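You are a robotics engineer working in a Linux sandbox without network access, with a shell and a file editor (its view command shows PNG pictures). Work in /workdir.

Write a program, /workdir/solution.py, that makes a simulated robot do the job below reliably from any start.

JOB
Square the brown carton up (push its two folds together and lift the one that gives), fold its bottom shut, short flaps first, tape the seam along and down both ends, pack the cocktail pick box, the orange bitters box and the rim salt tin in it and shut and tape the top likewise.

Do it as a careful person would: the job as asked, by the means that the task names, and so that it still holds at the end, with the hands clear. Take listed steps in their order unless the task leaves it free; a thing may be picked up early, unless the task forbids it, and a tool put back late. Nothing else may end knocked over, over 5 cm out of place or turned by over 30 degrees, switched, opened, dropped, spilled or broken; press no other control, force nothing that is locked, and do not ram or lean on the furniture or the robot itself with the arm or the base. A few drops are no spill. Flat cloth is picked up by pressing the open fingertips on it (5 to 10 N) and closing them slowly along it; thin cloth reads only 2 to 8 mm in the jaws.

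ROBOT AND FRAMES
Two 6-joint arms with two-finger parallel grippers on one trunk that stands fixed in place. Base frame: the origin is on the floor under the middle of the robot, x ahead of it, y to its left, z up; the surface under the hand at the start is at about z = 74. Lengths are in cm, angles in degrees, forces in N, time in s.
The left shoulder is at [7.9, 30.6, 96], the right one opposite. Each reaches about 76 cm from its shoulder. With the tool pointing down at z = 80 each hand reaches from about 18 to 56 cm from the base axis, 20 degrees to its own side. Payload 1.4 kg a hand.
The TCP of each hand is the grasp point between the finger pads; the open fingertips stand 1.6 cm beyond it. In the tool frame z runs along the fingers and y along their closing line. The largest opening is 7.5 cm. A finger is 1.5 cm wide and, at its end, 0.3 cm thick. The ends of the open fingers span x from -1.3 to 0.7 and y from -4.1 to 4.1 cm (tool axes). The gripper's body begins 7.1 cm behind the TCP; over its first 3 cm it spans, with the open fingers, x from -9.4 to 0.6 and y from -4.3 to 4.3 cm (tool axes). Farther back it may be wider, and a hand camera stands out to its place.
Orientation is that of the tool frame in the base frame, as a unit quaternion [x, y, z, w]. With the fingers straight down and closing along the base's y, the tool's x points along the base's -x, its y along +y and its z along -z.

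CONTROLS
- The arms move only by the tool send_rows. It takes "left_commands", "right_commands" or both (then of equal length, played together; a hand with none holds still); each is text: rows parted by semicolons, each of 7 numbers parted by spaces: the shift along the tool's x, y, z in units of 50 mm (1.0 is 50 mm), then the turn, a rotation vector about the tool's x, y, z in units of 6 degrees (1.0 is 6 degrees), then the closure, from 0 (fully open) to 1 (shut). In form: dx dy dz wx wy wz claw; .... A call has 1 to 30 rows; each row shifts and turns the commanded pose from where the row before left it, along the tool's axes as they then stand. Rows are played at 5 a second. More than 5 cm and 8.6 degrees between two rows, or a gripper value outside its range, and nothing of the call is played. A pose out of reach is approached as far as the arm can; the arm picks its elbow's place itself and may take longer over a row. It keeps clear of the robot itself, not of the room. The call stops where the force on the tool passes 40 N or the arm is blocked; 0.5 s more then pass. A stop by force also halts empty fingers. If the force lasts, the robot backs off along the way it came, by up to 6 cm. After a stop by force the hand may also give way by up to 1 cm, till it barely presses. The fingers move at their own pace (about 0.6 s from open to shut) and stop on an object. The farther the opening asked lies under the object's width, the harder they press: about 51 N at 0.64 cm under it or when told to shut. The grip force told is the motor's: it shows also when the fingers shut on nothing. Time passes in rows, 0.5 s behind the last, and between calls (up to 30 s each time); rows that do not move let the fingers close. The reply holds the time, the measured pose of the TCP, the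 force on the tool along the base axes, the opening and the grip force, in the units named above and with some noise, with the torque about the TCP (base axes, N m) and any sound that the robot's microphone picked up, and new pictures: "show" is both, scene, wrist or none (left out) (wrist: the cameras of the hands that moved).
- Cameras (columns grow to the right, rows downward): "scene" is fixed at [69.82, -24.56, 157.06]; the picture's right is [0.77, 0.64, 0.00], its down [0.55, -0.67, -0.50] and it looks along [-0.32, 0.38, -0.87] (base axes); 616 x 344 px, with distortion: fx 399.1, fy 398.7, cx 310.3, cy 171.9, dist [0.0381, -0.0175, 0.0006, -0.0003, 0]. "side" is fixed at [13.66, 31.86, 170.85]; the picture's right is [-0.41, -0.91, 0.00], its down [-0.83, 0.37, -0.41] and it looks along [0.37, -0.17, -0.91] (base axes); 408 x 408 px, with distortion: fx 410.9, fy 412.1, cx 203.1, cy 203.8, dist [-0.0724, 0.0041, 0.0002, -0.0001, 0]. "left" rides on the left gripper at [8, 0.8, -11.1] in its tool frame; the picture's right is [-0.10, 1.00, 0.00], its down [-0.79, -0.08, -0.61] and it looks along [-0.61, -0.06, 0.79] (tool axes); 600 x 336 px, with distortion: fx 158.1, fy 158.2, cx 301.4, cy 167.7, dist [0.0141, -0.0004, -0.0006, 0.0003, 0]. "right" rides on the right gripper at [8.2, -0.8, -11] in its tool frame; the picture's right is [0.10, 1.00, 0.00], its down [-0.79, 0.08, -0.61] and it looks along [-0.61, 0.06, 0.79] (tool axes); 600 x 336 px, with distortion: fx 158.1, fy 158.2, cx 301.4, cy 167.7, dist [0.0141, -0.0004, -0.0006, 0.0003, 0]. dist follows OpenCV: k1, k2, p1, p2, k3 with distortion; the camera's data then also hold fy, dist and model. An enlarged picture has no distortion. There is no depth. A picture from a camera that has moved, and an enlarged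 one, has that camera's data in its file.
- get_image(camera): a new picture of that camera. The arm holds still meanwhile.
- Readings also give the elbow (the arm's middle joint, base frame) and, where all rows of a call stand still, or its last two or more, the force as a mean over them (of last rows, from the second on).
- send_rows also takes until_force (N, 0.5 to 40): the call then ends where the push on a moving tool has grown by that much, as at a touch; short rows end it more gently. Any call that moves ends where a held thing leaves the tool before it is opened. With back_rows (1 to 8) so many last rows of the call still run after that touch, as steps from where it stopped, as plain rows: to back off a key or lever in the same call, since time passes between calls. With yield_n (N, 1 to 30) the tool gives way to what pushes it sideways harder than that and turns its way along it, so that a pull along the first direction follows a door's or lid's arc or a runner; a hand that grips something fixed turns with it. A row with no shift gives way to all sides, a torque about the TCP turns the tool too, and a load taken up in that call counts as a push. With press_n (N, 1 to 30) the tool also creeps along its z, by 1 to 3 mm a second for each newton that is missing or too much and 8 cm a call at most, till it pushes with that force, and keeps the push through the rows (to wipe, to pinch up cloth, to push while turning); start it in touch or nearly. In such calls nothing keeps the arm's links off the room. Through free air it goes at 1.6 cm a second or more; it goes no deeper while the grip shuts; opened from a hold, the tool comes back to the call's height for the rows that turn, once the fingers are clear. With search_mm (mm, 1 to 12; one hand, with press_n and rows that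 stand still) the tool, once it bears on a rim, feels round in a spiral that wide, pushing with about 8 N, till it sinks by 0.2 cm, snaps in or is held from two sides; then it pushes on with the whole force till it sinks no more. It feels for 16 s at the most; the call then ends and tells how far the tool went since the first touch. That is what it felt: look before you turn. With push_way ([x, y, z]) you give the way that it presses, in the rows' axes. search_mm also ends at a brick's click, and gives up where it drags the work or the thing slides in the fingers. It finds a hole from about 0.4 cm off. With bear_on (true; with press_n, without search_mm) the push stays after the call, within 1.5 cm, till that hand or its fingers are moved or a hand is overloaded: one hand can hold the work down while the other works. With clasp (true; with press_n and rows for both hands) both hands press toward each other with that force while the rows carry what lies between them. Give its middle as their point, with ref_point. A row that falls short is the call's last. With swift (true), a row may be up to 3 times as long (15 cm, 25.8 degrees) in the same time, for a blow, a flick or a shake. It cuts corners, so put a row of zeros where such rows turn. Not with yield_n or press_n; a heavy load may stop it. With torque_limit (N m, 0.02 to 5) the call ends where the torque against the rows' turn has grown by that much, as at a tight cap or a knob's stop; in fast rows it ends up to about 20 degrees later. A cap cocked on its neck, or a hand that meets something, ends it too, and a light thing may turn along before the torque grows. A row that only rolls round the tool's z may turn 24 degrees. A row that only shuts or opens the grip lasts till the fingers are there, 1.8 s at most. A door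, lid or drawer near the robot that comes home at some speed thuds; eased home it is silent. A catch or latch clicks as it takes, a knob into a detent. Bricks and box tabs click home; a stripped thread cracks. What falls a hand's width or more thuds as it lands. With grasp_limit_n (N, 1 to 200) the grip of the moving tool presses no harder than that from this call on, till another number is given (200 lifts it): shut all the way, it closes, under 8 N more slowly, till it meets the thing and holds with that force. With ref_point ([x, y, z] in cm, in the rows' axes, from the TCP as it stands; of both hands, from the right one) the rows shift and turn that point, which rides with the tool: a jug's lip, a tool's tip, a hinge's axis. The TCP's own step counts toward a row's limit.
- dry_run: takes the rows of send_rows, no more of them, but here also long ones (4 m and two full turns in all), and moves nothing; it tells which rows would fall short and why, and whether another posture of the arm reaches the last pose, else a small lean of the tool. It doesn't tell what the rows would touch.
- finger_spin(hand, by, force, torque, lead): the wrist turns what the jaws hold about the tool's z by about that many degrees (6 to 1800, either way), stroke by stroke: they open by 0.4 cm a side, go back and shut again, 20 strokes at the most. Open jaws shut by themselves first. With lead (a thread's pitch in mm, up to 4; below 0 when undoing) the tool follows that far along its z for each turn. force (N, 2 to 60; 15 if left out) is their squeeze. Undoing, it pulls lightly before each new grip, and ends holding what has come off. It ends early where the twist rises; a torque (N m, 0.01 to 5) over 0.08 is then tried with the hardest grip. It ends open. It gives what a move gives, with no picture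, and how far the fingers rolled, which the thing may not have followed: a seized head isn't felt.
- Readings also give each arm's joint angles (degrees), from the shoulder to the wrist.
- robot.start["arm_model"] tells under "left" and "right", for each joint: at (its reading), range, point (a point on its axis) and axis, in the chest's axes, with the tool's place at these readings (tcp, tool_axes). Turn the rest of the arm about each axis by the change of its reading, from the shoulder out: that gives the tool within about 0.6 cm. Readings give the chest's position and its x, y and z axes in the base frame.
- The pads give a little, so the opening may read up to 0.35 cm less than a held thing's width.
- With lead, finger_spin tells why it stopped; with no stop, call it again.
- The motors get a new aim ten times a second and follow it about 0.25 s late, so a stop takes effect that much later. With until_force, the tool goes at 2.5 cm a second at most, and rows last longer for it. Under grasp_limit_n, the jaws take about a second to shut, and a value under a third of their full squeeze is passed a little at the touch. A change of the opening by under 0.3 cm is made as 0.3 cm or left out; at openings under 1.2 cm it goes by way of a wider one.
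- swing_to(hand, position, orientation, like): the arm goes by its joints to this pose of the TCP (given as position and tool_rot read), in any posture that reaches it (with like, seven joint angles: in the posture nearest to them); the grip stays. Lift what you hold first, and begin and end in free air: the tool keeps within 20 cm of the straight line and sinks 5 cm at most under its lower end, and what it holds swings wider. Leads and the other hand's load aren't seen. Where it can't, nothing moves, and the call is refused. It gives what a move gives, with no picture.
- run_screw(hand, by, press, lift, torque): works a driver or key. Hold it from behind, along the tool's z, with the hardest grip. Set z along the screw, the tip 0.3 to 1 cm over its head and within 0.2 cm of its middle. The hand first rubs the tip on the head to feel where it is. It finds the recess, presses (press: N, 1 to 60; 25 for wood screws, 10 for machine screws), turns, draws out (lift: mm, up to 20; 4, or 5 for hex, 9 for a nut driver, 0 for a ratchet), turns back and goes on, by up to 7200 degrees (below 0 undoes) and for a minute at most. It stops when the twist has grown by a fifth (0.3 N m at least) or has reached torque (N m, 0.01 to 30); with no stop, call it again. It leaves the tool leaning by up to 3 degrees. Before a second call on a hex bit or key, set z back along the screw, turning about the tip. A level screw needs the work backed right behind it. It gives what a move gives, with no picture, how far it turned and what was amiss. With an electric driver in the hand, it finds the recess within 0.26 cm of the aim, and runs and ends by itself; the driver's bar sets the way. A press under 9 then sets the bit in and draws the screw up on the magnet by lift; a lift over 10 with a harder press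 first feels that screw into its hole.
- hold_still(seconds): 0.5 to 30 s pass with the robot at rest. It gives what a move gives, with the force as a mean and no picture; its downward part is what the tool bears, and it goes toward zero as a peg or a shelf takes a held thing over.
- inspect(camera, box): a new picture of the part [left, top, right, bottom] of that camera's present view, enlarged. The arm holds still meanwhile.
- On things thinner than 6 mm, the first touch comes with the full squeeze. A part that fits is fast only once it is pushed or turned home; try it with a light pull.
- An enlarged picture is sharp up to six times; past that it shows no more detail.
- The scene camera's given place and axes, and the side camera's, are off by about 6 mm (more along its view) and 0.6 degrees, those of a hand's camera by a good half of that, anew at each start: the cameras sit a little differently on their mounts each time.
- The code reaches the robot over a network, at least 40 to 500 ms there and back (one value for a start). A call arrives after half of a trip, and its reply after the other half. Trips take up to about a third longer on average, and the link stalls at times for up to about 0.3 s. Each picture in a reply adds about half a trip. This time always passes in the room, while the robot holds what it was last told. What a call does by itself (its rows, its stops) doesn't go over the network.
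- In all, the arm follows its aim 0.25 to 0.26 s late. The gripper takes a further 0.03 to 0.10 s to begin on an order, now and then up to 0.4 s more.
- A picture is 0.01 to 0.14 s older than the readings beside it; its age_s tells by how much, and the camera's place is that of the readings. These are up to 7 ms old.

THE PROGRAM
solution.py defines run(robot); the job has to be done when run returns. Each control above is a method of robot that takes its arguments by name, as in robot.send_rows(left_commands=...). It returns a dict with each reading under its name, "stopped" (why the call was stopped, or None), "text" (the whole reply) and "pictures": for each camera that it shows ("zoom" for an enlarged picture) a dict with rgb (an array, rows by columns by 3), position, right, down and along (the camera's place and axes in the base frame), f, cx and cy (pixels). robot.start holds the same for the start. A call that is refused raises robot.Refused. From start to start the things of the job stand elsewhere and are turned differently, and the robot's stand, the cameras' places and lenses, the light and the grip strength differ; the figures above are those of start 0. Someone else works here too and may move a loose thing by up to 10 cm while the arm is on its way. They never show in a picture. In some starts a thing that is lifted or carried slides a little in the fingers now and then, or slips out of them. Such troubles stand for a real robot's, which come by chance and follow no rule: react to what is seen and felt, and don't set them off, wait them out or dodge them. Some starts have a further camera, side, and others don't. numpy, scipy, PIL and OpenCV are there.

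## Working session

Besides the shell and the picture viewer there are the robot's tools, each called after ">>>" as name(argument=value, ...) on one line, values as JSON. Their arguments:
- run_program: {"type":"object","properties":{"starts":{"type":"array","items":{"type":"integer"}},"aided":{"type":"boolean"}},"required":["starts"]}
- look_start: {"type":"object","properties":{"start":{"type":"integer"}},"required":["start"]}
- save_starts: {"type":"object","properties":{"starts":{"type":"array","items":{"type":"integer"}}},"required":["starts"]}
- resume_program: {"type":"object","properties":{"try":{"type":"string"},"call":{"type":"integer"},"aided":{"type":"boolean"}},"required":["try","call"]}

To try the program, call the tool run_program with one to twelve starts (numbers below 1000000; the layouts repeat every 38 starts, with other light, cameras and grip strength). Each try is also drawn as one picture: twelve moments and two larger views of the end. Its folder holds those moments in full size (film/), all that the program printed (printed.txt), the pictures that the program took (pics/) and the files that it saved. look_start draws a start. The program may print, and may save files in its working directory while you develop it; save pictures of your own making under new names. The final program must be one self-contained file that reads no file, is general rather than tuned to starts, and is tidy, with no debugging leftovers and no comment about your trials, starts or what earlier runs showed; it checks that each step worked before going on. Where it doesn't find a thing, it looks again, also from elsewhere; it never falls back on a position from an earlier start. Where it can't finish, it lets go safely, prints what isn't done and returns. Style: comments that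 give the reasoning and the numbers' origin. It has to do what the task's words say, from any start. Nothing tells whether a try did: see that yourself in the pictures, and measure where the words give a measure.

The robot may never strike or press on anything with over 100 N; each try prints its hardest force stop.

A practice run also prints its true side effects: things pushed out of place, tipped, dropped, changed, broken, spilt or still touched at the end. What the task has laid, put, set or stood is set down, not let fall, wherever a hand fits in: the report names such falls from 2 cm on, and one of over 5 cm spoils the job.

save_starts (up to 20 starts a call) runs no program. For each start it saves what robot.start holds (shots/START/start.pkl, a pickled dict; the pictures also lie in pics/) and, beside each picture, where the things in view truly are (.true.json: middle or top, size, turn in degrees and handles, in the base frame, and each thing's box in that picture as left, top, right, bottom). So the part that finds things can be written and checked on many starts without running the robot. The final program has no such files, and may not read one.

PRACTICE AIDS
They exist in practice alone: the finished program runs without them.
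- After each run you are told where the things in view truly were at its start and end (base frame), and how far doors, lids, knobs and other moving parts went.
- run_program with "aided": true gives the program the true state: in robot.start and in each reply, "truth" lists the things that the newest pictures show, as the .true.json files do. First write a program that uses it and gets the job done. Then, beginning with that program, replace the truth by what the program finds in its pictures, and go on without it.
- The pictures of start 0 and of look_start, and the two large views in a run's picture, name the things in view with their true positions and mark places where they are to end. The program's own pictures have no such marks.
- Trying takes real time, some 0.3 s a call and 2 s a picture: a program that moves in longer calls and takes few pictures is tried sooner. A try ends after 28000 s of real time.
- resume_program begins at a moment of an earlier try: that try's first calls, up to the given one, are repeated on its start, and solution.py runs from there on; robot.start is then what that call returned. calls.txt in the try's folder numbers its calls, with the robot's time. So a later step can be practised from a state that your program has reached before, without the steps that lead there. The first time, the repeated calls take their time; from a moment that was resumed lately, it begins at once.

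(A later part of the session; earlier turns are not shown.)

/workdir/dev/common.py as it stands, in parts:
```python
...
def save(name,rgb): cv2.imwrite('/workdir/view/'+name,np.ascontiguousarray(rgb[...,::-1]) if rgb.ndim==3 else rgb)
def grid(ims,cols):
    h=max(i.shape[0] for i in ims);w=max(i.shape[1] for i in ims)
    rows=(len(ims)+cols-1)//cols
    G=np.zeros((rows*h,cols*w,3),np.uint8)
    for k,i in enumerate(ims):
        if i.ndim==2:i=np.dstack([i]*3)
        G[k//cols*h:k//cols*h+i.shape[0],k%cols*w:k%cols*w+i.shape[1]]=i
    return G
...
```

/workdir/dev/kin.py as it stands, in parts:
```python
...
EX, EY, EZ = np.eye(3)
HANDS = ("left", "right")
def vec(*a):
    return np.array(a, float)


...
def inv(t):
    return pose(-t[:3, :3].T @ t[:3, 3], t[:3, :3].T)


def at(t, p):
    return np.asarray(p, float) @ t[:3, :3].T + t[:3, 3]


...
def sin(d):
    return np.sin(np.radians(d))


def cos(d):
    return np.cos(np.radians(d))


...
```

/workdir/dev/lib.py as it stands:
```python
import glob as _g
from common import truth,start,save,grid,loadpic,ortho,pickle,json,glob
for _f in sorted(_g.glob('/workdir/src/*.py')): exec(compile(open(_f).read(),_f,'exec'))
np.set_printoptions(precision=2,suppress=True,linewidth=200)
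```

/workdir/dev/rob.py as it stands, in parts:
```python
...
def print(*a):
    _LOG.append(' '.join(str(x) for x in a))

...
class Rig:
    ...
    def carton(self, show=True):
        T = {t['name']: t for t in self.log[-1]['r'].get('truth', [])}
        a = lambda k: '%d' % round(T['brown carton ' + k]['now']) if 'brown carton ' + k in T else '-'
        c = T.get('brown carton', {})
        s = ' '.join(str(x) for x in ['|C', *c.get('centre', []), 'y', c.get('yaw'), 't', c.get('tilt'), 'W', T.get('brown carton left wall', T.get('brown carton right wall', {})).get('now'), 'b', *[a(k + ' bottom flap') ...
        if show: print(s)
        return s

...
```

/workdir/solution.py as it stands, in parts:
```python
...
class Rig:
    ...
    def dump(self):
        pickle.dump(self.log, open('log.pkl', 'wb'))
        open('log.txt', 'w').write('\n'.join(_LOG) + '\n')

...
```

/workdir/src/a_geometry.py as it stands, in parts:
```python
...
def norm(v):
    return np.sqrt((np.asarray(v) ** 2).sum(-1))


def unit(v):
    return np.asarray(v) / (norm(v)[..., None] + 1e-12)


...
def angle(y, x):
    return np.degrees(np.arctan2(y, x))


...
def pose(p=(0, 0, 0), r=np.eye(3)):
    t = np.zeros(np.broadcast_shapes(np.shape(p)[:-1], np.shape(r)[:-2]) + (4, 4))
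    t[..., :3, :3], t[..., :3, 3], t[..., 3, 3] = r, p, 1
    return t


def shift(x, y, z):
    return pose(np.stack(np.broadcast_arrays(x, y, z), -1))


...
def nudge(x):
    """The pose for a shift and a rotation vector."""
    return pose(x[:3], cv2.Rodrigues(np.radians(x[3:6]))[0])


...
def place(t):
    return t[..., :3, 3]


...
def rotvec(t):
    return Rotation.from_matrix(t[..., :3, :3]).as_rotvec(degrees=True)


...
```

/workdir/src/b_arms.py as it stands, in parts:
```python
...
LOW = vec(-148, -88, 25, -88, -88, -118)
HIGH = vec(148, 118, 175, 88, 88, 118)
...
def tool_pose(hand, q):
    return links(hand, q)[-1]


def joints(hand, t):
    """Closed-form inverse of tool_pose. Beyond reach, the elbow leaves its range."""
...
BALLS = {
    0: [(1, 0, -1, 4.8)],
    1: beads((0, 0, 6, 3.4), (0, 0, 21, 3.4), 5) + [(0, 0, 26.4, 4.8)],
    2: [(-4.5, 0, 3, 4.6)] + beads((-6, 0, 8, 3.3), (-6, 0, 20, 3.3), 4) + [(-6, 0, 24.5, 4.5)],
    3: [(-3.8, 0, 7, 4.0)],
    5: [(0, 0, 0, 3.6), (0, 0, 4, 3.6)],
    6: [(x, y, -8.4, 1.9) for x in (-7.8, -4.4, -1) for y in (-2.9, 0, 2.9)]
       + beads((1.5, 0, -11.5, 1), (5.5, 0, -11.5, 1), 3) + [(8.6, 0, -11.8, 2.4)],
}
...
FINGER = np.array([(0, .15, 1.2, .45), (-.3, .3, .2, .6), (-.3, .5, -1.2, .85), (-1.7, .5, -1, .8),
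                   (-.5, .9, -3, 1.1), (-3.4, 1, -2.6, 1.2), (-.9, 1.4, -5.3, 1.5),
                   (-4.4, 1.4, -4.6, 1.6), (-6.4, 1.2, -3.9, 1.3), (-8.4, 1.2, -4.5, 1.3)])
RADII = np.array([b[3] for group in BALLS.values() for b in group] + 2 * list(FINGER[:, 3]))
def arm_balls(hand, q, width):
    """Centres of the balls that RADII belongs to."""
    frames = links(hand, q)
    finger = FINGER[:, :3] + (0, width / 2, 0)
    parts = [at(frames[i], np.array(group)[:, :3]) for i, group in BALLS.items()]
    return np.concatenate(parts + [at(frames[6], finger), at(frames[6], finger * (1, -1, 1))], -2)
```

View /workdir/view/p.png

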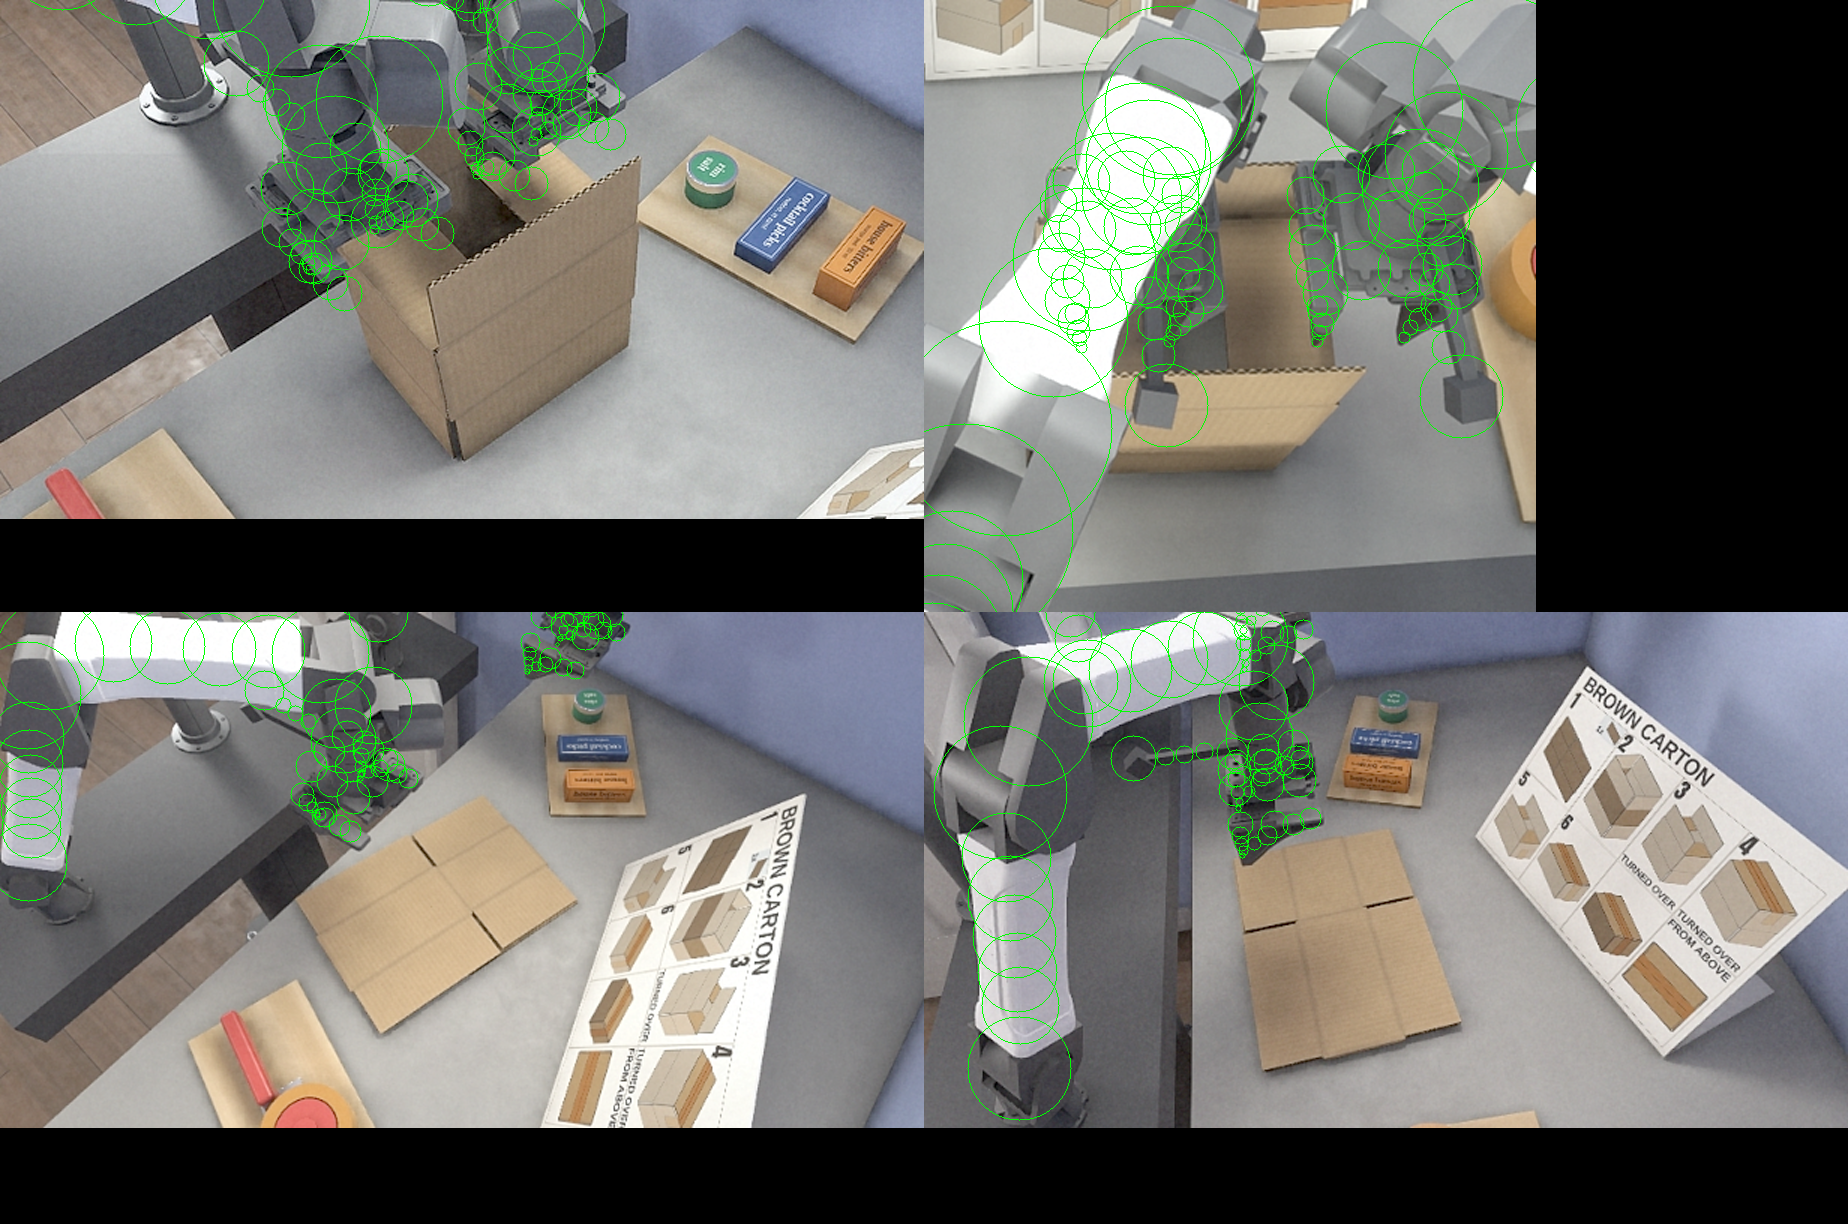

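```bash
cd /workdir/src; cat > c_things.py <<'E'


# ---------------------------------------------------------------- the things
# A model is a list of (shape, pose). Colours are chromaticities as View computes them.

CARD, TAPE, RED = (.13, .14), (.28, .24), (.55, .03)
ORANGE, BLUE, GREEN = (.31, .21), (-.08, -.2), (-.2, .11)


class Shape:
    """A box, or with round_=True an upright cylinder, given by its half sizes."""

    def __init__(self, half, colour=None, round_=False):
        self.half, self.colour, self.round = vec(*half), colour, round_
        if colour is None:
            return
        if round_:
            a = np.arange(0, 360, 15)
            ring = np.stack([cos(a), sin(a), 0 * a], 1) * self.half
        else:
            ring = np.array([(1, 1, 0), (-1, 1, 0), (-1, -1, 0), (1, -1, 0)]) * self.half
        ahead, up = np.roll(ring, -1, 0), EZ * self.half
        sides = unit(np.cross(ahead - ring, EZ))
        samples = []
        for i, (a, b, side) in enumerate(zip(ring, ahead, sides)):
            for start, end, face in ((a + up, b + up, EZ), (a - up, b - up, -EZ),
                                     (a - up, a + up, sides[i - 1])):
                count = round(norm(end - start) / .75)
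                samples += [(start + (end - start) * (k + .5) / count, unit(end - start), side, face)
                            for k in range(count)]
        # Points along the edges, the edge's direction there, and the normals of its two faces.
        self.points, self.ways, self.face_a, self.face_b = np.array(samples).transpose(1, 0, 2)

    def distance(self, p):
        d = np.abs(p) - self.half
        if self.round:
            d = np.stack([norm(p[..., :2]) - self.half[0], d[..., 2]], -1)
        return norm(np.maximum(d, 0)) + np.minimum(d.max(-1), 0)

    def hit(self, eye, rays):
        """How far along each ray it is entered (inf if missed)."""
        with np.errstate(divide="ignore", invalid="ignore"):
            a, b = (-self.half - eye) / rays, (self.half - eye) / rays
            enter, leave = np.minimum(a, b), np.maximum(a, b)
            if self.round:
                square = dot(rays[:, :2], rays[:, :2])
                middle = -(rays[:, :2] @ eye[:2]) / square
                chord = np.sqrt(middle ** 2 - (eye[:2] @ eye[:2] - self.half[0] ** 2) / square)
                enter[:, 0], leave[:, 0] = middle - chord, middle + chord
            enter, leave = enter.max(1), leave.min(1)
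            return np.where((enter < leave) & (enter > 0), enter, np.inf)


def moved(t, model):
    return [(shape, t @ local) for shape, local in model]


# The carton: 21 x 15 inside, card 0.35 thick. Its frame lies in its middle when it is square,
# x across, y along its length and z toward the end that is being shut. The four walls are
# numbered counter-clockwise from the one at -x, so that the even ones are the long ones.
THICK, FLAP = .35, 7.66
HINGE = (5.05, 4.66, 5.05, 4.66)
WALLS = [Shape((THICK / 2, w, h), CARD) for w, h in zip((10.5, 7.5) * 2, HINGE)]
FLAPS = [Shape((THICK / 2, w, FLAP / 2), CARD) for w in (10.3, 7.25) * 2]
OPEN, SHUT = (0, 0, 0, 0), (90, 90, 90, 90)


def corners(opening):
    """The inner corners, when the fold between walls 0 and 3 has opened by that angle."""
    a, b, across = vec(-7.5, 10.5, 0), vec(-7.5, -10.5, 0), 15 * vec(sin(opening), -cos(opening), 0)
    return a, b, b + across, a + across


def wall_frame(i, opening=90):
    """In the middle of wall i, with x pointing into the carton."""
    ends = corners(opening)
    along = ends[(i + 1) % 4] - ends[i]
    return pose(ends[i] + along / 2) @ rz(angle(along[0], -along[1])) @ shift(-THICK / 2, 0, 0)


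def flap_frame(i, fold, opening=90):
    """In the middle of upper flap i's hinge, with z toward its free edge."""
    return wall_frame(i, opening) @ shift(0, 0, HINGE[i]) @ ry(fold)


def carton_model(opening=90, upper=OPEN, lower=OPEN):
    """Four walls, four upper flaps, four lower flaps."""
    walls = [wall_frame(i, opening) for i in range(4)]
    model = list(zip(WALLS, walls))
    for sign, folds in ((1, upper), (-1, lower)):
        model += [(FLAPS[i], walls[i] @ pose(sign * HINGE[i] * EZ) @ ry(sign * folds[i]) @ pose(sign * FLAP / 2 * EZ))
                  for i in range(4)]
    return model


LYING = shift(0, 0, 7.5 + THICK) @ ry(-90)  # from the table under wall 0 to the carton's frame

# The tape gun as it lies on its side: x toward its nose, y toward the side of its blade.
ROLLER, ROLLER_RADIUS, HANDLE_Y = vec(14.2, -5.3, 0), 1.25, -1.7
GUN = [(Shape((6.5, 1.1, 1.6), RED), shift(-8.83, HANDLE_Y, 0)),
       (Shape((5.5, 5.5, 2.4), TAPE, True), shift(3.3, .75, 0)),
       (Shape((3.7, 3.7, 2.5), RED, True), shift(3.3, .75, 0)),
       (Shape((ROLLER_RADIUS, ROLLER_RADIUS, 2.4), TAPE, True), pose(ROLLER)),
       (Shape((4.6, 1.9, 2.8)), shift(10.2, -2.3, 0) @ rz(-40))]
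PICKS, BITTERS, SALT = GOODS = ("cocktail pick box", "orange bitters box", "rim salt tin")
BOARD = .9
MODELS = {
    "tape gun": GUN,
    "tape gun board": [(Shape((17, 8, BOARD / 2), CARD), pose())],
    "gift board": [(Shape((8, 14, BOARD / 2), CARD), pose())],
    PICKS: [(Shape((6, 2.25, 1.1), BLUE), pose())],
    BITTERS: [(Shape((5.5, 2, 2), ORANGE), pose())],
    SALT: [(Shape((2.75, 2.75, 1.9), GREEN, True), pose())],
}
# The beam that carries the arms and the mast on it.
TRUNK = [(Shape((12, 43, 2.5)), shift(3, 0, 86.5)), (Shape((2.5, 2.5, 45), round_=True), shift(0, 0, 130))]
E
cat > d_seeing.py <<'E'


# ---------------------------------------------------------------- seeing

class View:
    """A picture, the camera's pose (eye) and the robot's posture when it was taken."""

    def __init__(self, camera, picture, angles, widths):
        self.camera, self.angles, self.widths = camera, angles, widths
        self.rgb = np.asarray(picture["rgb"], np.float32)
        soft = cv2.GaussianBlur(self.rgb, (0, 0), .8) + 6
        self.chroma = -1.5 * np.diff(soft) / soft.sum(-1, keepdims=True)
        axes = np.column_stack([picture[k] for k in ("right", "down", "along")])
        self.eye = self.told = pose(picture["position"], Rotation.from_matrix(axes).as_matrix())
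        self.focus = vec(picture["f"], picture.get("fy", picture["f"]))
        self.centre = vec(picture["cx"], picture["cy"])
        self.lens = picture.get("dist", [0] * 5)
        self.balls = None

    def project(self, points, eye=None):
        eye = self.eye if eye is None else eye
        local = (points - place(eye)) @ eye[:3, :3]
        depth = np.maximum(local[..., 2], .25 * norm(local[..., :2]) + 1e-6)  # behind: off the picture
        x, y = local[..., 0] / depth, local[..., 1] / depth
        k1, k2, p1, p2, k3 = self.lens
        r = np.minimum(x * x + y * y, 1.3 * dot(self.centre, self.centre) / self.focus[0] ** 2)
        scale = 1 + r * (k1 + r * (k2 + r * k3))
        bent = (x * scale + 2 * p1 * x * y + p2 * (r + 2 * x * x), y * scale + 2 * p2 * x * y + p1 * (r + 2 * y * y))
        return self.centre + self.focus * np.stack(bent, -1) + PIXEL

    def read(self, image, pixels):
        """The image at a table of pixels."""
        return cv2.remap(image, pixels.astype(np.float32), None, cv2.INTER_LINEAR, borderMode=cv2.BORDER_REPLICATE)

    def shows(self, points, others=()):
        """Which of the points are in the picture, and behind neither the robot nor the others."""
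        pixels, eye = self.project(points), place(self.eye)
        seen = ((pixels > 3) & (pixels < vec(*self.rgb.shape[1::-1]) - 4)).all(-1)
        rays = points[seen] - eye
        balls = self.balls - eye
        away = norm(balls) > RADII_BOTH + 2.5  # the rest is this very camera's housing
        balls, radii = balls[away], RADII_BOTH[away] + .3
        along = unit(rays) @ balls.T
        hidden = ((dot(balls, balls) - along ** 2 < radii ** 2) & (along > 0) & (along < norm(rays)[:, None])).any(1)
        seen[seen] = ~hidden & (first_hit(eye, rays, TRUNK + list(others)) > 1)
        return seen


PIXEL = 0
RADII_BOTH = np.tile(RADII, 2)


def first_hit(eye, rays, model):
    nearest = np.full(len(rays), np.inf)
    for shape, t in model:
        nearest = np.minimum(nearest, shape.hit((eye - place(t)) @ t[:3, :3], rays @ t[:3, :3]))
    return nearest


def likeness(chroma, colour):
    """1 at the colour, falling to 0 at 65 % of its distance from grey."""
    colour = np.asarray(colour)
    return np.clip(2 - norm(chroma - colour) / (.325 * norm(colour)), 0, 1)


class Outline:
    """Points on the edges at which a view should show a model against another colour."""

    def __init__(self, view, model, others=()):
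        self.view, eye, rows = view, place(view.eye), []
        for i, (shape, t) in enumerate(model):
            if shape.colour is None:
                continue
            sight = unit((eye - place(t)) @ t[:3, :3] - shape.points)
            rim = dot(sight, shape.face_a) * dot(sight, shape.face_b) < 0
            local, out = shape.points[rim], unit(np.cross(sight, shape.ways)[rim])
            out *= np.sign(dot(out, (shape.face_a + shape.face_b)[rim]))[:, None]
            rows.append(np.column_stack([np.full(len(local), i), local, at(t, local), out @ t[:3, :3].T,
                                         shape.ways[rim] @ t[:3, :3].T, np.tile(shape.colour, (len(local), 1))]))
        rows = np.concatenate(rows)
        points, out = rows[:, 4:7], rows[:, 7:10]
        solids = list(model) + list(others)
        keep = view.shows(points + .05 * out, solids)
        for colour in {shape.colour for shape, _ in model} - {None}:
            alike = [(shape, t) for shape, t in solids if shape.colour == colour]
            mine = keep & (rows[:, 13:] == colour).all(1)
            for step in (.2, .8):
                keep[mine] &= np.isinf(first_hit(eye, (points + step * out)[mine] - eye, alike))
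        part, self.local, self.points, self.out, ways, self.colour = np.split(rows[keep], (1, 4, 7, 10, 13), 1)
        self.part = part[:, 0].astype(int)
        self.pixels = view.project(self.points)
        along = unit(view.project(self.points + .05 * ways) - self.pixels)
        self.normal = along[:, ::-1] * (1, -1)
        scale = dot(view.project(self.points + .05 * self.out) - self.pixels, self.normal) / .05
        self.normal *= np.sign(scale)[:, None]
        self.scale = np.abs(scale)  # pixels per cm
        self.found = np.zeros(len(self.part), bool)

    def match(self, reach):
        """Move each pixel, by up to reach cm along its normal, to where the model's colour ends."""
        if not len(self.part):
            return self
        view, index = self.view, np.arange(len(self.part))
        blur = np.maximum(1.2, .1 * self.scale)[:, None] * self.normal
        steps = np.linspace(-1, 1, 41) * np.maximum(reach * self.scale, 1.5)[:, None]
        line = self.pixels[:, None] + steps[..., None] * self.normal[:, None]
        inside, outside = [norm(view.read(view.chroma, line + s * blur[:, None]) - self.colour[:, None])
                           / norm(self.colour)[:, None] for s in (-1.4, 1.4)]
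        contrast = np.minimum(outside, 1) - np.maximum(inside, .15)
        best = (contrast * (1 - .35 * np.abs(np.linspace(-1, 1, 41)))).argmax(1)
        self.found = contrast[index, best] > .2
        # Chromaticity leans toward the brighter side, so the exact place is that of the raw colours' step.
        fine = np.linspace(-2.2, 2.2, 23)
        pixels = line[index, best]
        for _ in range(2):
            profile = view.read(view.rgb, pixels[:, None] + fine[:, None] * blur[:, None])
            tint = dot(np.diff(profile), self.colour[:, None])
            rise = np.maximum(np.diff(tint, axis=1), 0) ** 2 + 1e-9
            pixels = pixels + blur * (rise @ (fine[1:] - .1) / rise.sum(1))[:, None]
        self.pixels = pixels
        return self

    def misses(self, model, eye=None):
        """How far, in cm, the model's edges lie from the pixels that were found."""
        t = np.array([t for _, t in model])[self.part]
        points = (t[:, :3, :3] @ self.local[..., None])[..., 0] + place(t)
        return (dot(self.view.project(points, eye) - self.pixels, self.normal) / self.scale)[self.found]


def solve(misses, x, spread, scale, noise=.15):
    """One robust Gauss-Newton step. x is expected near 0, within spread; misses beyond scale fade out."""
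    e = misses(x)
    slopes = np.array([(misses(x + d) - e) / .01 for d in .01 * np.eye(len(x))]).T
    prior, step = np.diag((noise / np.asarray(spread, float)) ** 2), 0 * x
    for widen in (3, 2, 1.4, 1, 1, 1):
        weight = 1 / (1 + ((e + slopes @ step) / (scale * widen)) ** 2) ** 2
        step = -np.linalg.solve(slopes.T @ (slopes * weight[:, None]) + prior, slopes.T @ (weight * e) + prior @ x)
    return x + step


def fit(build, spread, views, others=(), reaches=(1.5, .8, .4, .3)):
    """The parameters x for which the model build(x) matches the views.

    Also returns the share and the number of the outline's points that agree to 2 mm.
    """
    x = np.zeros(len(spread))
    for reach in reaches:
        outlines = [Outline(view, build(x), others).match(reach) for view in views]

        def misses(x):
            model = build(x)
            return np.concatenate([outline.misses(model) for outline in outlines])

        x = solve(misses, x, spread, reach / 2)
    agreed = int((np.abs(misses(x)) < .2).sum())
    return x, agreed / max(1, sum(len(outline.part) for outline in outlines)), agreed
E
cd ../dev; cat >> lib.py <<'E'
def reading(r,h): return pose(r[h+'_position'],Rotation.from_quat(r[h+'_tool_rot']).as_matrix())
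def mkview(c,p,r):
    v=View(c,p,{h:joints(h,reading(r,h)) for h in HANDS},{h:r[h+'_width'] for h in HANDS})
    v.balls=np.concatenate([arm_balls(h,v.angles[h],v.widths[h]) for h in HANDS]);return v
def truemodel(T,names=None):
    m=[]
    if 'brown carton back wall' in T and (names is None or 'carton' in names):
        c=T['brown carton back wall'];a=c['axis'];yaw=T['brown carton']['yaw']+90 if 'brown carton' in T else angle(-a[1],-a[0])
        m+=moved(shift(*c['centre'][:2],74)@rz(yaw)@shift(0,15,0)@LYING,carton_model(2))
    for k in MODELS:
        if k in T and (names is None or k in names): m+=moved(pose(T[k]['centre'])@rz(T[k]['yaw']+90*(k=='tape gun board')),MODELS[k])
    return m
def show(v,model,others=(),sc=1.5,reach=.4):
    im=cv2.resize(v.rgb.astype(np.uint8),None,fx=sc,fy=sc,interpolation=cv2.INTER_CUBIC)
    o=Outline(v,model,others);a=o.pixels.copy();o.match(reach)
    for p,q,f,s in zip(a,o.pixels,o.found,o.scale):
        ok=f and norm(p-q)/s<.2
        cv2.circle(im,tuple(np.int32((p+.5)*sc).tolist()),1,(0,255,0) if ok else (255,0,255),-1)
    return im
E
cat > cal2.py <<'E'
from lib import *
import cal0,sys
ims=[];out={}
for d in sorted(glob.glob('/workdir/runs/035*')):
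    print(d);V=pickle.load(open(d+'/views.pkl','rb'));L=[e['r'] for e in pickle.load(open(d+'/log.pkl','rb')) if 'left_position' in e['r']]
    out[d]=[]
    for w in V:
        h=w['h'];r=[r for r in L if np.allclose(r[h+'_position'],place(w['read']))][0]
        x0,_,_=cal0.fit(w['p'],*cal0.model(w['truth']))
        v=mkview(h,w['p'],r);c=place(v.told)
        v.eye=pose(c)@nudge(x0)@pose(-c)@v.told
        M=truemodel(w['truth']);tcp=place(w['read'])
        f=lambda x:pose(tcp)@nudge(x)@pose(-tcp)
        x,q,n=fit(lambda x:moved(f(x),M),[3,3,3,8,8,8],[v],reaches=(1.5,1,.6,.4,.3,.3))
        v.eye=inv(f(x))@v.eye;E=v.eye@inv(v.told)
        print(h[0],np.int32(v.angles[h]),'rot',rotvec(E).round(1),'tool',(rotvec(E)@w['read'][:3,:3]).round(1),'tcp',(at(E,tcp)-tcp).round(1),'%.2f'%q,n)
        out[d].append((v,M));ims.append(show(v,M))
save('p.png',grid([ims[i] for i in (0,2,4,9)],2))
E
python3 cal2.py
```

```text
/workdir/runs/035_start0
r [ 49  39  76  38 -25  43] rot [-6.9  3.1  5.7] tool [ 2.3  3.1 -8.6] tcp [ 0.9 -1.5 -0.8] 0.79 182
r [24 44 65 49 35 31] rot [-1.7 -0.3  4.7] tool [ 1.7  2.8 -3.8] tcp [ 0.7 -1.2 -0.6] 0.74 238
r [35 33 73 64 -5 35] rot [-3.4  4.1  6.3] tool [ 2.2  4.1 -6.8] tcp [ 0.8 -1.  -0. ] 0.74 264
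r [ 46  22 117 -15  -5   3] rot [-7.6 -0.2  4.1] tool [-0.   4.7 -7.3] tcp [ 1.  -1.3 -1.3] 0.70 202
l [-45  25  82  71   0  93] rot [2.  3.3 4.8] tool [ 3.7 -1.2 -4.8] tcp [0.6 2.1 0.5] 0.74 177
l [-43  22  87  70   0 117] rot [2.1 3.7 4.5] tool [ 3.2 -2.9 -4.5] tcp [0.7 2.  0.3] 0.83 232
l [-39  24 100  22  20 -33] rot [-0.4  3.3  3.3] tool [-1.7  3.1 -3. ] tcp [ 0.1  1.3 -0.5] 0.83 173
l [-13  40  72  52 -40 -18] rot [1.8 5.  4.7] tool [-2.   0.6 -6.8] tcp [-0.6  0.4  1.2] 0.79 165
l [-23  22  90  54   2 -22] rot [0.4 3.5 4.5] tool [-1.3  3.3 -4.5] tcp [-0.2  0.6  0.4] 0.79 298
l [-33  13 131 -23  -5   3] rot [0.1 5.4 3.6] tool [-1.3  4.2 -4.8] tcp [-1.1  2.8 -0.3] 0.72 151
/workdir/runs/035_start21
r [ 59  38  61  79   0 -80] rot [ 0.6 -0.9 -1.8] tool [1.  0.3 1.8] tcp [-0.7  0.2 -0.9] 0.81 302
r [  56   31   73   75    0 -117] rot [ 0.7 -1.  -1.9] tool [0.8 0.9 1.9] tcp [-0.9 -0.  -1. ] 0.79 233
r [ 53  32  87  33 -27  46] rot [ 2.  -1.  -0.6] tool [-1.3 -1.1  1.7] tcp [ 0.6  0.  -0.5] 0.80 208
r [27 34 82 38 35 34] rot [ 1.6  0.1 -0.6] tool [-1.5 -0.4  0.6] tcp [ 0.7 -0.2 -1.2] 0.81 256
r [39 25 86 57 -5 38] rot [ 1.1 -1.2 -1.3] tool [-0.8 -1.2  1.5] tcp [ 0.4  0.4 -0.8] 0.74 274
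r [ 50  18 124 -20  -9   6] rot [ 1.4  0.  -1.1] tool [ 0.3 -0.9  1.5] tcp [-0.1  0.4  0.3] 0.77 202
l [-51  19  90  69   0  88] rot [ 0.8 -0.9 -1.2] tool [0.1 1.2 1.2] tcp [ 0.5 -0.2  0.8] 0.83 176
l [-48  15  96  68   0 117] rot [ 1.6 -1.6 -1.8] tool [1.2 1.9 1.8] tcp [-0.  -0.6  0.7] 0.75 229
l [-44  17 109  21  22 -38] rot [ 1.2 -2.  -0.3] tool [-0.8 -2.   1.1] tcp [-0.4 -0.3  0.4] 0.85 199
l [-15  30  89  44 -40 -20] rot [ 3.2 -2.8  0.8] tool [-3.3 -2.5  1.4] tcp [-0.7 -0.5  0.4] 0.79 154
l [-27  14 102  51   2 -25] rot [ 1.8 -1.9 -0.5] tool [-1.7 -1.8  0.9] tcp [-0.2 -0.6  0.5] 0.80 322
l [-39   6 140 -25  -1   0] rot [ 0.4 -0.6  0.5] tool [-0.8 -0.2  0.3] tcp [0.  1.1 0.4] 0.69 135
/workdir/runs/035_start8
r [ 41  37  63  78   0 -98] rot [-0.4  0.9 -6.5] tool [-0.9 -0.4  6.5] tcp [-0.3 -1.4 -0.4] 0.72 269
r [ 35  33  87  29 -19  29] rot [ 2.1  0.4 -5. ] tool [1.2 0.4 5.3] tcp [-0.4  0.2 -0.4] 0.76 144
r [12 56 44 68 38 16] rot [ 0.6  4.4 -4.4] tool [-0.6  0.6  6.2] tcp [ 0.3 -0.5 -0.2] 0.73 240
r [21 34 72 63 -3 20] rot [ 0.3  0.4 -6.2] tool [0.8 0.4 6.2] tcp [-0.4  0.2 -0.1] 0.79 209
r [ 29  20 120 -15   8  -5] rot [ 2.9  3.8 -3.5] tool [0.2 1.1 5.8] tcp [-0.4 -0.6 -0.5] 0.64 188
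l [-43  47  63  42  22 -37] rot [ 4.2 -0.3 -1.8] tool [-2.4 -0.3  3.9] tcp [ 0.3  0.9 -0.7] 0.84 146
l [-30  45  53  71   5 -30] rot [ 3.2 -0.2 -2.6] tool [-2.6 -0.2  3.1] tcp [-0.   1.  -0.4] 0.74 245
l [-39  29 106 -10   0   0] rot [11.2 -1.9  8.9] tool [-13.    5.7   2.9] tcp [ 0.  -4.1 -0.6] 0.58 77
```

View /workdir/view/p.png

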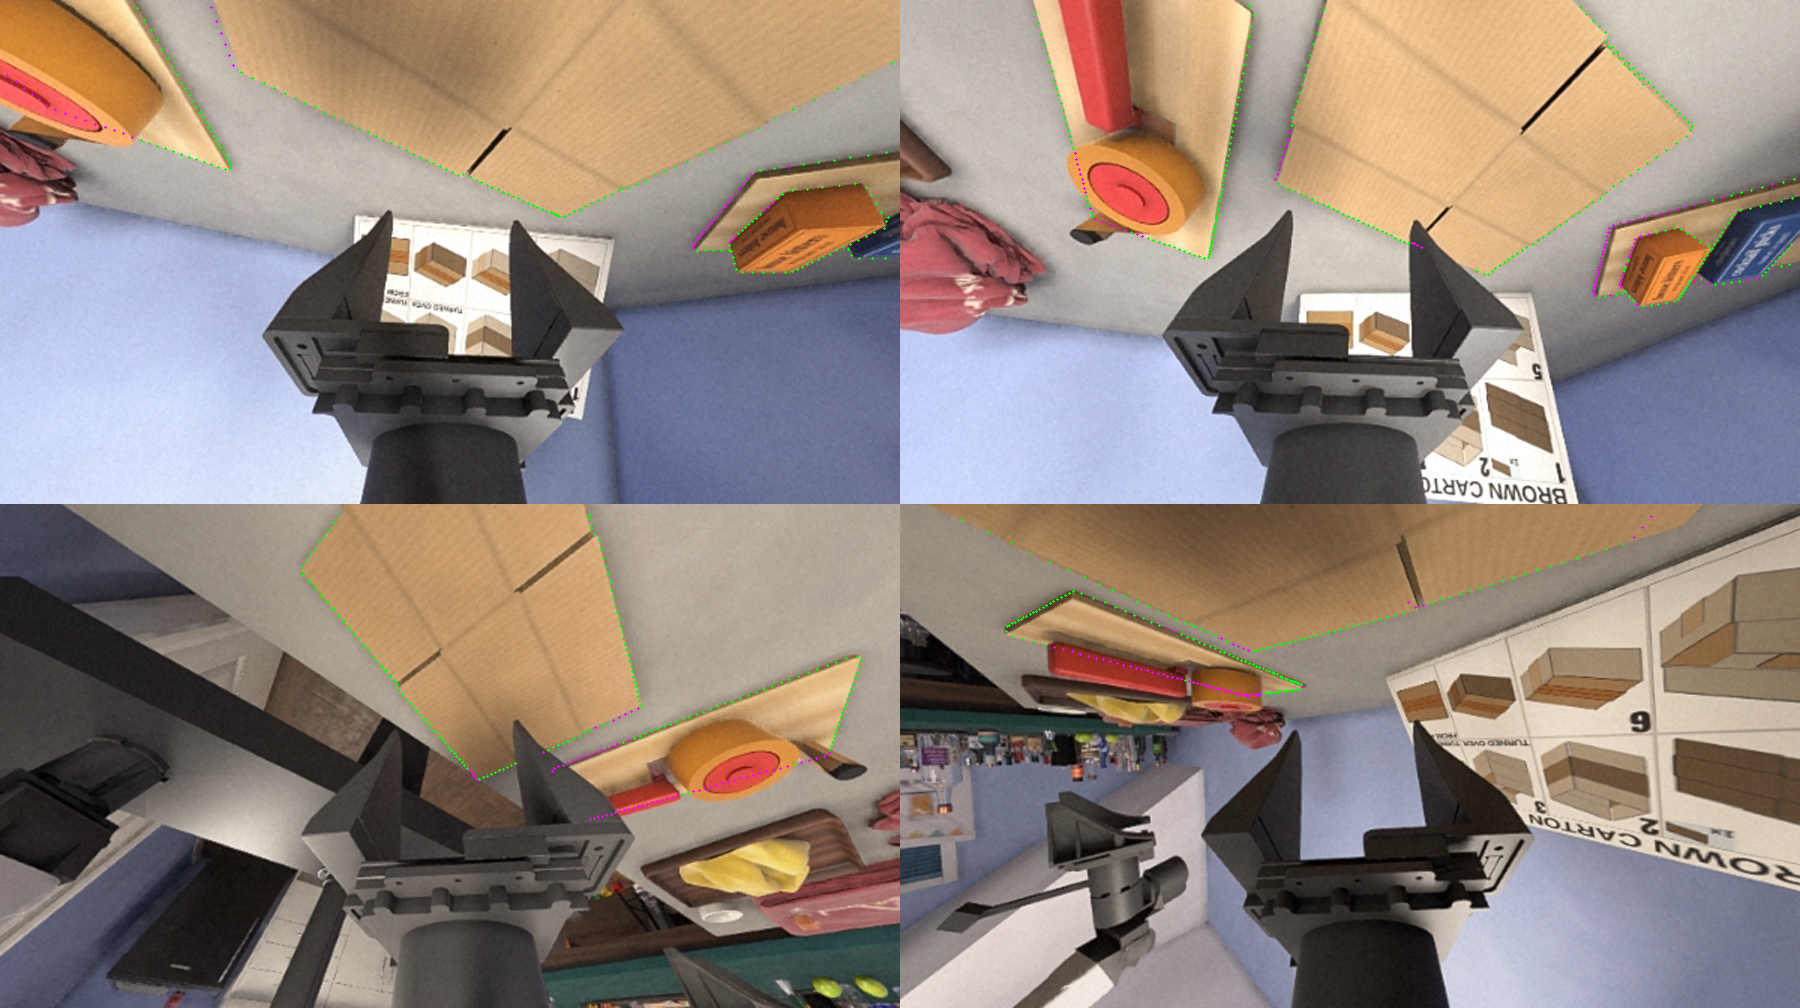

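```bash
cd /workdir/src; python3 - <<'E'
s=open('b_arms.py').read()
s=s.replace("3: [(-3.8, 0, 7, 4.0)],","3: [(-3.5, 0, 3.5, 3.6), (-6.8, 0, 7.4, 3.7)],").replace("(8.6, 0, -11.8, 2.4)","(8.6, 0, -11.8, 2.1)")
open('b_arms.py','w').write(s)
E
cat > e_paths.py <<'E'


# ---------------------------------------------------------------- paths

class Trouble(Exception):
    """A step cannot be done or has not worked."""


FIRST_WRIST_BALL = sum(len(BALLS[i]) for i in (0, 1, 2))
FIRST_TOOL_BALL = len(RADII) - 2 * len(FINGER) - len(BALLS[6])


def gaps(balls, radii, model):
    """For each ball, the room between it and the model."""
    nearest = np.full(balls.shape[:-1], 99.)
    flat = balls.reshape(-1, 3)
    for shape, t in model:
        close = np.flatnonzero(dot(flat - place(t), flat - place(t)) < (norm(shape.half) + 11) ** 2)
        distance = shape.distance((flat[close] - place(t)) @ t[:3, :3])
        nearest.flat[close] = np.minimum(nearest.flat[close], distance)
    return nearest - radii


def gap_between(a, radii_a, b, radii_b):
    square = dot(a, a)[..., :, None] + dot(b, b)[..., None, :] - 2 * a @ np.swapaxes(b, -1, -2)
    return (np.sqrt(np.abs(square)) - radii_a[:, None] - radii_b).min((-1, -2))


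class Body:
    """An arm with its jaws at some width and, as balls in the tool's frame, what it carries."""

    def __init__(self, hand, width=0., cargo=np.zeros((0, 4))):
        self.hand, self.width, self.cargo = hand, width, cargo
        self.radii = np.concatenate([RADII, cargo[:, 3]])

    def balls(self, q):
        balls = arm_balls(self.hand, q, self.width)
        if len(self.cargo):
            balls = np.concatenate([balls, at(tool_pose(self.hand, q), self.cargo[:, :3])], -2)
        return balls

    def own_gap(self, balls):
        """The room between the arm's far end and the trunk, its own upper arm and its forearm."""
        r, tool, upper = self.radii, FIRST_TOOL_BALL, len(BALLS[0]) + len(BALLS[1])
        return np.minimum.reduce([
            gaps(balls[..., upper:, :], r[upper:], TRUNK).min(-1),
            gap_between(balls[..., :upper, :], r[:upper], balls[..., FIRST_WRIST_BALL:, :], r[FIRST_WRIST_BALL:]),
            gap_between(balls[..., upper:FIRST_WRIST_BALL - 1, :], r[upper:FIRST_WRIST_BALL - 1],
                        balls[..., tool:, :], r[tool:]) + 1.5])


def stride(a, b, degrees=2.):
    return np.linspace(a, b, 2 + int(np.abs((b - a) * (1, 1, 1, .6, .6, .5)).max() / degrees))


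def route(start, goal, room, wanted, random):
    """A list of postures from start to goal along which room(q) keeps up to what is wanted.

    Two random trees are grown toward each other, and the path is then shortened.
    """
    ends = np.array([start, goal])
    at_ends = np.minimum(room(ends), wanted) - .15

    def free(a, b):
        """The part of the straight way from a to b that is free. Near a tight end, less room will do."""
        q = stride(a, b)
        need = np.minimum(wanted, (at_ends + .08 * np.maximum(norm(q[:, None] - ends) - 4, 0)).min(1))
        blocked = np.flatnonzero(room(q) < need)
        return (q[max(blocked[0] - 2, 0)], False) if len(blocked) else (b, True)

    def grow(tree, target):
        branch = min(tree, key=lambda branch: norm(branch[-1] - target))
        reached, arrived = free(branch[-1], target)
        if arrived or norm(reached - branch[-1]) > 3:
            tree.append(branch + [reached])
        return arrived

    trees = [[start]], [[goal]]
    for turn in range(500):
        mine, other = trees[::-1] if turn % 2 else trees
        if turn:
            near = mine[random.integers(len(mine))][-1]
            grow(mine, np.clip(near + random.normal(0, 25, 6) - (0, 10, 10, 0, 0, 0), LOW + 4, HIGH - 4))
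        if grow(other, mine[-1][-1]):
            break
    else:
        return None
    path = trees[0][-1] + trees[1][-1][-2::-1]
    for _ in range(40 * (len(path) > 2)):
        if len(path) > 2:
            i, j = sorted(random.choice(len(path) - 1, 2, replace=False))
            a, b = [path[k] + random.random() * (path[k + 1] - path[k]) for k in (i, j)]
            if free(path[i], path[j + 1])[1]:
                path[i + 1:j + 1] = []
            elif free(a, b)[1]:
                path[i + 1:j + 1] = [a, b]
    return path
E
cd ../dev; cat > x1.py <<'E'
import pickle
def run(robot):
    rd=lambda r,h: pose(r[h+'_position'],Rotation.from_quat(r[h+'_tool_rot']).as_matrix())
    r=robot.start; T={t['name']:t for t in r['truth']}
    q={h:joints(h,rd(r,h)) for h in HANDS}; grip={h:0 for h in HANDS}
    rng=np.random.default_rng(1); out=[]
    def room(h):
        o=Body(OTHER[h],7.5);ob=o.balls(q[OTHER[h]]);b=Body(h,7.5)
        def f(Q):
            B=b.balls(Q)
            return np.minimum.reduce([b.own_gap(B),gap_between(B,b.radii,ob,o.radii)-2,(np.minimum.reduce([B[...,2]-80,60-B[...,1],np.maximum(60-B[...,0],B[...,2]-101)])-b.radii).min(-1)])
        return f
    def play(h,path,wait=2):
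        rows=[]
        for a,b in zip(path,path[1:]):
            t=tool_pose(h,np.linspace(a,b,2+int(np.abs(b-a).sum()/8+np.abs(b-a)[:3].sum()/12)))
            d=inv(t[:-1])@t[1:]
            rows+=[[*p/5,*w/6,grip[h]] for p,w in zip(place(d),rotvec(d))]
        rows+=[[0]*6+[grip[h]]]*wait
        for k in range(0,len(rows),30):
            r=robot.send_rows(**{h+'_commands':';'.join(' '.join('%.5f'%v for v in row) for row in rows[k:k+30])})
            if r['stopped'] or any('reach' in k for k in r):
                print(h,r['stopped'],[v for k,v in r.items() if 'reach' in k],joints(h,rd(r,h)).round()); q[h]=joints(h,rd(r,h)); return r
        q[h]=path[-1]; return r
    def go(h,g): return play(h,route(q[h],g,room(h),2.5,rng))
    def look(c):
        r=robot.get_image(camera=c); T.update({t['name']:t for t in r['truth']}); out.append((c,r))
    park={LEFT:vec(0,-30,60,40,0,0),RIGHT:vec(-60,-30,60,40,0,0)}
    for h in HANDS[::-1]: go(h,park[h])
    look('scene');look('side')
    M=vec(*T['brown carton back wall']['centre'])+(0,7,0)
    for h in HANDS:
        r=robot.start;p=r['pictures'][h];cam=inv(rd(r,h))@pose(p['position'],np.column_stack([p[k] for k in ('right','down','along')]))
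        Q=rng.uniform(LOW+6,HIGH-6,(400000,6));E=tool_pose(h,Q)@cam;l=at(inv(E),M)
        ok=(l[:,2]>0)&(np.abs(l[:,0]/l[:,2])<.8)&(np.abs(l[:,1]/l[:,2]+.4)<.25)&(norm(l)<48)&(unit(place(E)-M)[:,2]>.7)&(norm(l)>25)
        Q=Q[ok];Q=Q[room(h)(Q)>3.5];print(len(Q))
        sel=[Q[0]]
        for _ in range(23): sel.append(Q[norm((Q[:,None]-np.array(sel))/Q.std(0)).min(1).argmax()])
        while sel:
            go(h,sel.pop(int(np.argmin([norm(s-q[h]) for s in sel]))));look(h)
        go(h,park[h])
    pickle.dump((out,T),open('views.pkl','wb'))
E
cat ../src/[a-e]_*.py x1.py > ../solution.py
```

```text
(no output)
```

>>> run_program(starts=[0,8], aided=true)

```text
start 0: the program ran to its end; ended at 418 s after 124 calls; force stops 0; side effects: none; picture: runs/036_start0/film.png
truly, at the start (base frame, cm): brown carton middle [41.3, 12.3, 74.2], turned -105.0 degrees; cocktail pick box middle [41.1, 44.8, 76.0], turned -141.0 degrees; brown carton inside top [37.0, 13.5, 81.8], turned -105.0 degrees; orange bitters box middle [46.7, 37.8, 76.9], turned -141.0 degrees; rim salt tin middle [35.3, 52.0, 76.8], turned -141.0 degrees; brown carton back bottom flap middle [28.8, 0.1, 75.1], turned to 0.0 degrees (shut 90.0, open 0.0); brown carton back wall middle [37.4, -2.2, 75.1], turned to 178.0 degrees (shut 90.0, open 0.0); gift board middle [40.8, 45.2, 74.4], turned -141.0 degrees; brown carton front bottom flap middle [32.7, 14.6, 74.2], turned to 0.0 degrees (shut 90.0, open 0.0); brown carton back top flap middle [46.0, -4.5, 75.1], turned to 0.0 degrees (shut 90.0, open 0.0); brown carton left bottom flap middle [33.9, 17.4, 74.8], turned to 0.0 degrees (shut 90.0, open 0.0); brown carton left wall middle [42.1, 15.2, 74.8], turned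 to 2.0 degrees (shut 90.0, open 0.0); brown carton front top flap middle [49.9, 10.0, 74.2], turned to 0.0 degrees (shut 90.0, open 0.0); brown carton left top flap middle [50.3, 13.0, 74.8], turned to 0.0 degrees (shut 90.0, open 0.0); red tape gun middle [45.7, -29.5, 77.8], turned -17.0 degrees; tape gun board middle [46.1, -29.9, 74.4], turned -107.0 degrees
truly, at the end (base frame, cm): cocktail pick box middle [41.1, 44.8, 76.0], turned -141.0 degrees; brown carton inside top [37.0, 13.5, 81.8], turned -105.0 degrees; orange bitters box middle [46.7, 37.8, 76.9], turned -141.0 degrees; rim salt tin middle [35.3, 52.0, 76.8], turned -141.0 degrees
truly, parts that move: brown carton back bottom flap turns from 90 (shut) to 0 (open) degrees: 0 at the start, 0 to 0 on the way, 0 at the end; brown carton back wall turns from 90 (shut) to 0 (open) degrees: 178 at the start, 178 to 178 on the way, 178 at the end; brown carton front bottom flap turns from 90 (shut) to 0 (open) degrees: 0 at the start, 0 to 0 on the way, 0 at the end; brown carton back top flap turns from 90 (shut) to 0 (open) degrees: 0 at the start, 0 to 0 on the way, 0 at the end; brown carton left bottom flap turns from 90 (shut) to 0 (open) degrees: 0 at the start, 0 to 0 on the way, 0 at the end; brown carton left wall turns from 90 (shut) to 0 (open) degrees: 2 at the start, 2 to 2 on the way, 2 at the end; brown carton front top flap turns from 90 (shut) to 0 (open) degrees: 0 at the start, 0 to 0 on the way, 0 at the end; brown carton left top flap turns from 90 (shut) to 0 (open) degrees: 0 at the start, 0 to 0 on the way, 0 at the end
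658
left stopped in row 16 (left hand): the arm was blocked (forearm on something outside); the commanded pose is now the measured one [] [ -56.  -69.  162.   17.   22. -104.]
447

start 8: the program ran to its end; ended at 387 s after 124 calls; force stops 0; side effects: none; picture: runs/036_start8/film.png
truly, at the start (base frame, cm): brown carton middle [42.3, 2.7, 74.2], turned -69.0 degrees; cocktail pick box middle [49.1, 42.5, 76.0], turned 60.0 degrees; brown carton inside top [38.2, 1.1, 81.8], turned -69.0 degrees; orange bitters box middle [41.2, 47.0, 76.9], turned 60.0 degrees; rim salt tin middle [57.1, 37.9, 76.8], turned 60.0 degrees; brown carton left bottom flap middle [33.3, 2.5, 74.8], turned to 0.0 degrees (shut 90.0, open 0.0); brown carton front bottom flap middle [34.0, -0.4, 74.2], turned to 0.0 degrees (shut 90.0, open 0.0); brown carton left wall middle [41.3, 5.5, 74.8], turned to 2.0 degrees (shut 90.0, open 0.0); brown carton back bottom flap middle [39.3, -14.5, 75.1], turned to 0.0 degrees (shut 90.0, open 0.0); brown carton back wall middle [47.6, -11.4, 75.1], turned to 178.0 degrees (shut 90.0, open 0.0); brown carton left top flap middle [49.2, 8.5, 74.8], turned to 0.0 degrees (shut 90.0, open 0.0); brown carton front top flap middle [50.7, 5.8, 74.2], turned to 0.0 degrees (shut 90.0, open 0.0); gift board middle [49.5, 42.3, 74.4], turned 60.0 degrees; brown carton back top flap middle [55.9, -8.2, 75.1], turned to 0.0 degrees (shut 90.0, open 0.0); red tape gun middle [40.8, -34.2, 77.8], turned 4.0 degrees; tape gun board middle [41.3, -34.5, 74.4], turned -86.0 degrees
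truly, at the end (base frame, cm): brown carton middle [42.3, 2.7, 74.2], turned -69.0 degrees; cocktail pick box middle [49.1, 42.5, 76.0], turned 60.0 degrees; brown carton inside top [38.2, 1.1, 81.8], turned -69.0 degrees; orange bitters box middle [41.2, 47.0, 76.9], turned 60.0 degrees; rim salt tin middle [57.1, 37.9, 76.8], turned 60.0 degrees
truly, parts that move: brown carton left bottom flap turns from 90 (shut) to 0 (open) degrees: 0 at the start, 0 to 0 on the way, 0 at the end; brown carton front bottom flap turns from 90 (shut) to 0 (open) degrees: 0 at the start, 0 to 0 on the way, 0 at the end; brown carton left wall turns from 90 (shut) to 0 (open) degrees: 2 at the start, 2 to 2 on the way, 2 at the end; brown carton back bottom flap turns from 90 (shut) to 0 (open) degrees: 0 at the start, 0 to 0 on the way, 0 at the end; brown carton back wall turns from 90 (shut) to 0 (open) degrees: 178 at the start, 178 to 178 on the way, 178 at the end; brown carton left top flap turns from 90 (shut) to 0 (open) degrees: 0 at the start, 0 to 0 on the way, 0 at the end; brown carton front top flap turns from 90 (shut) to 0 (open) degrees: 0 at the start, 0 to 0 on the way, 0 at the end; brown carton back top flap turns from 90 (shut) to 0 (open) degrees: 0 at the start, 0 to 0 on the way, 0 at the end
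380
414
```

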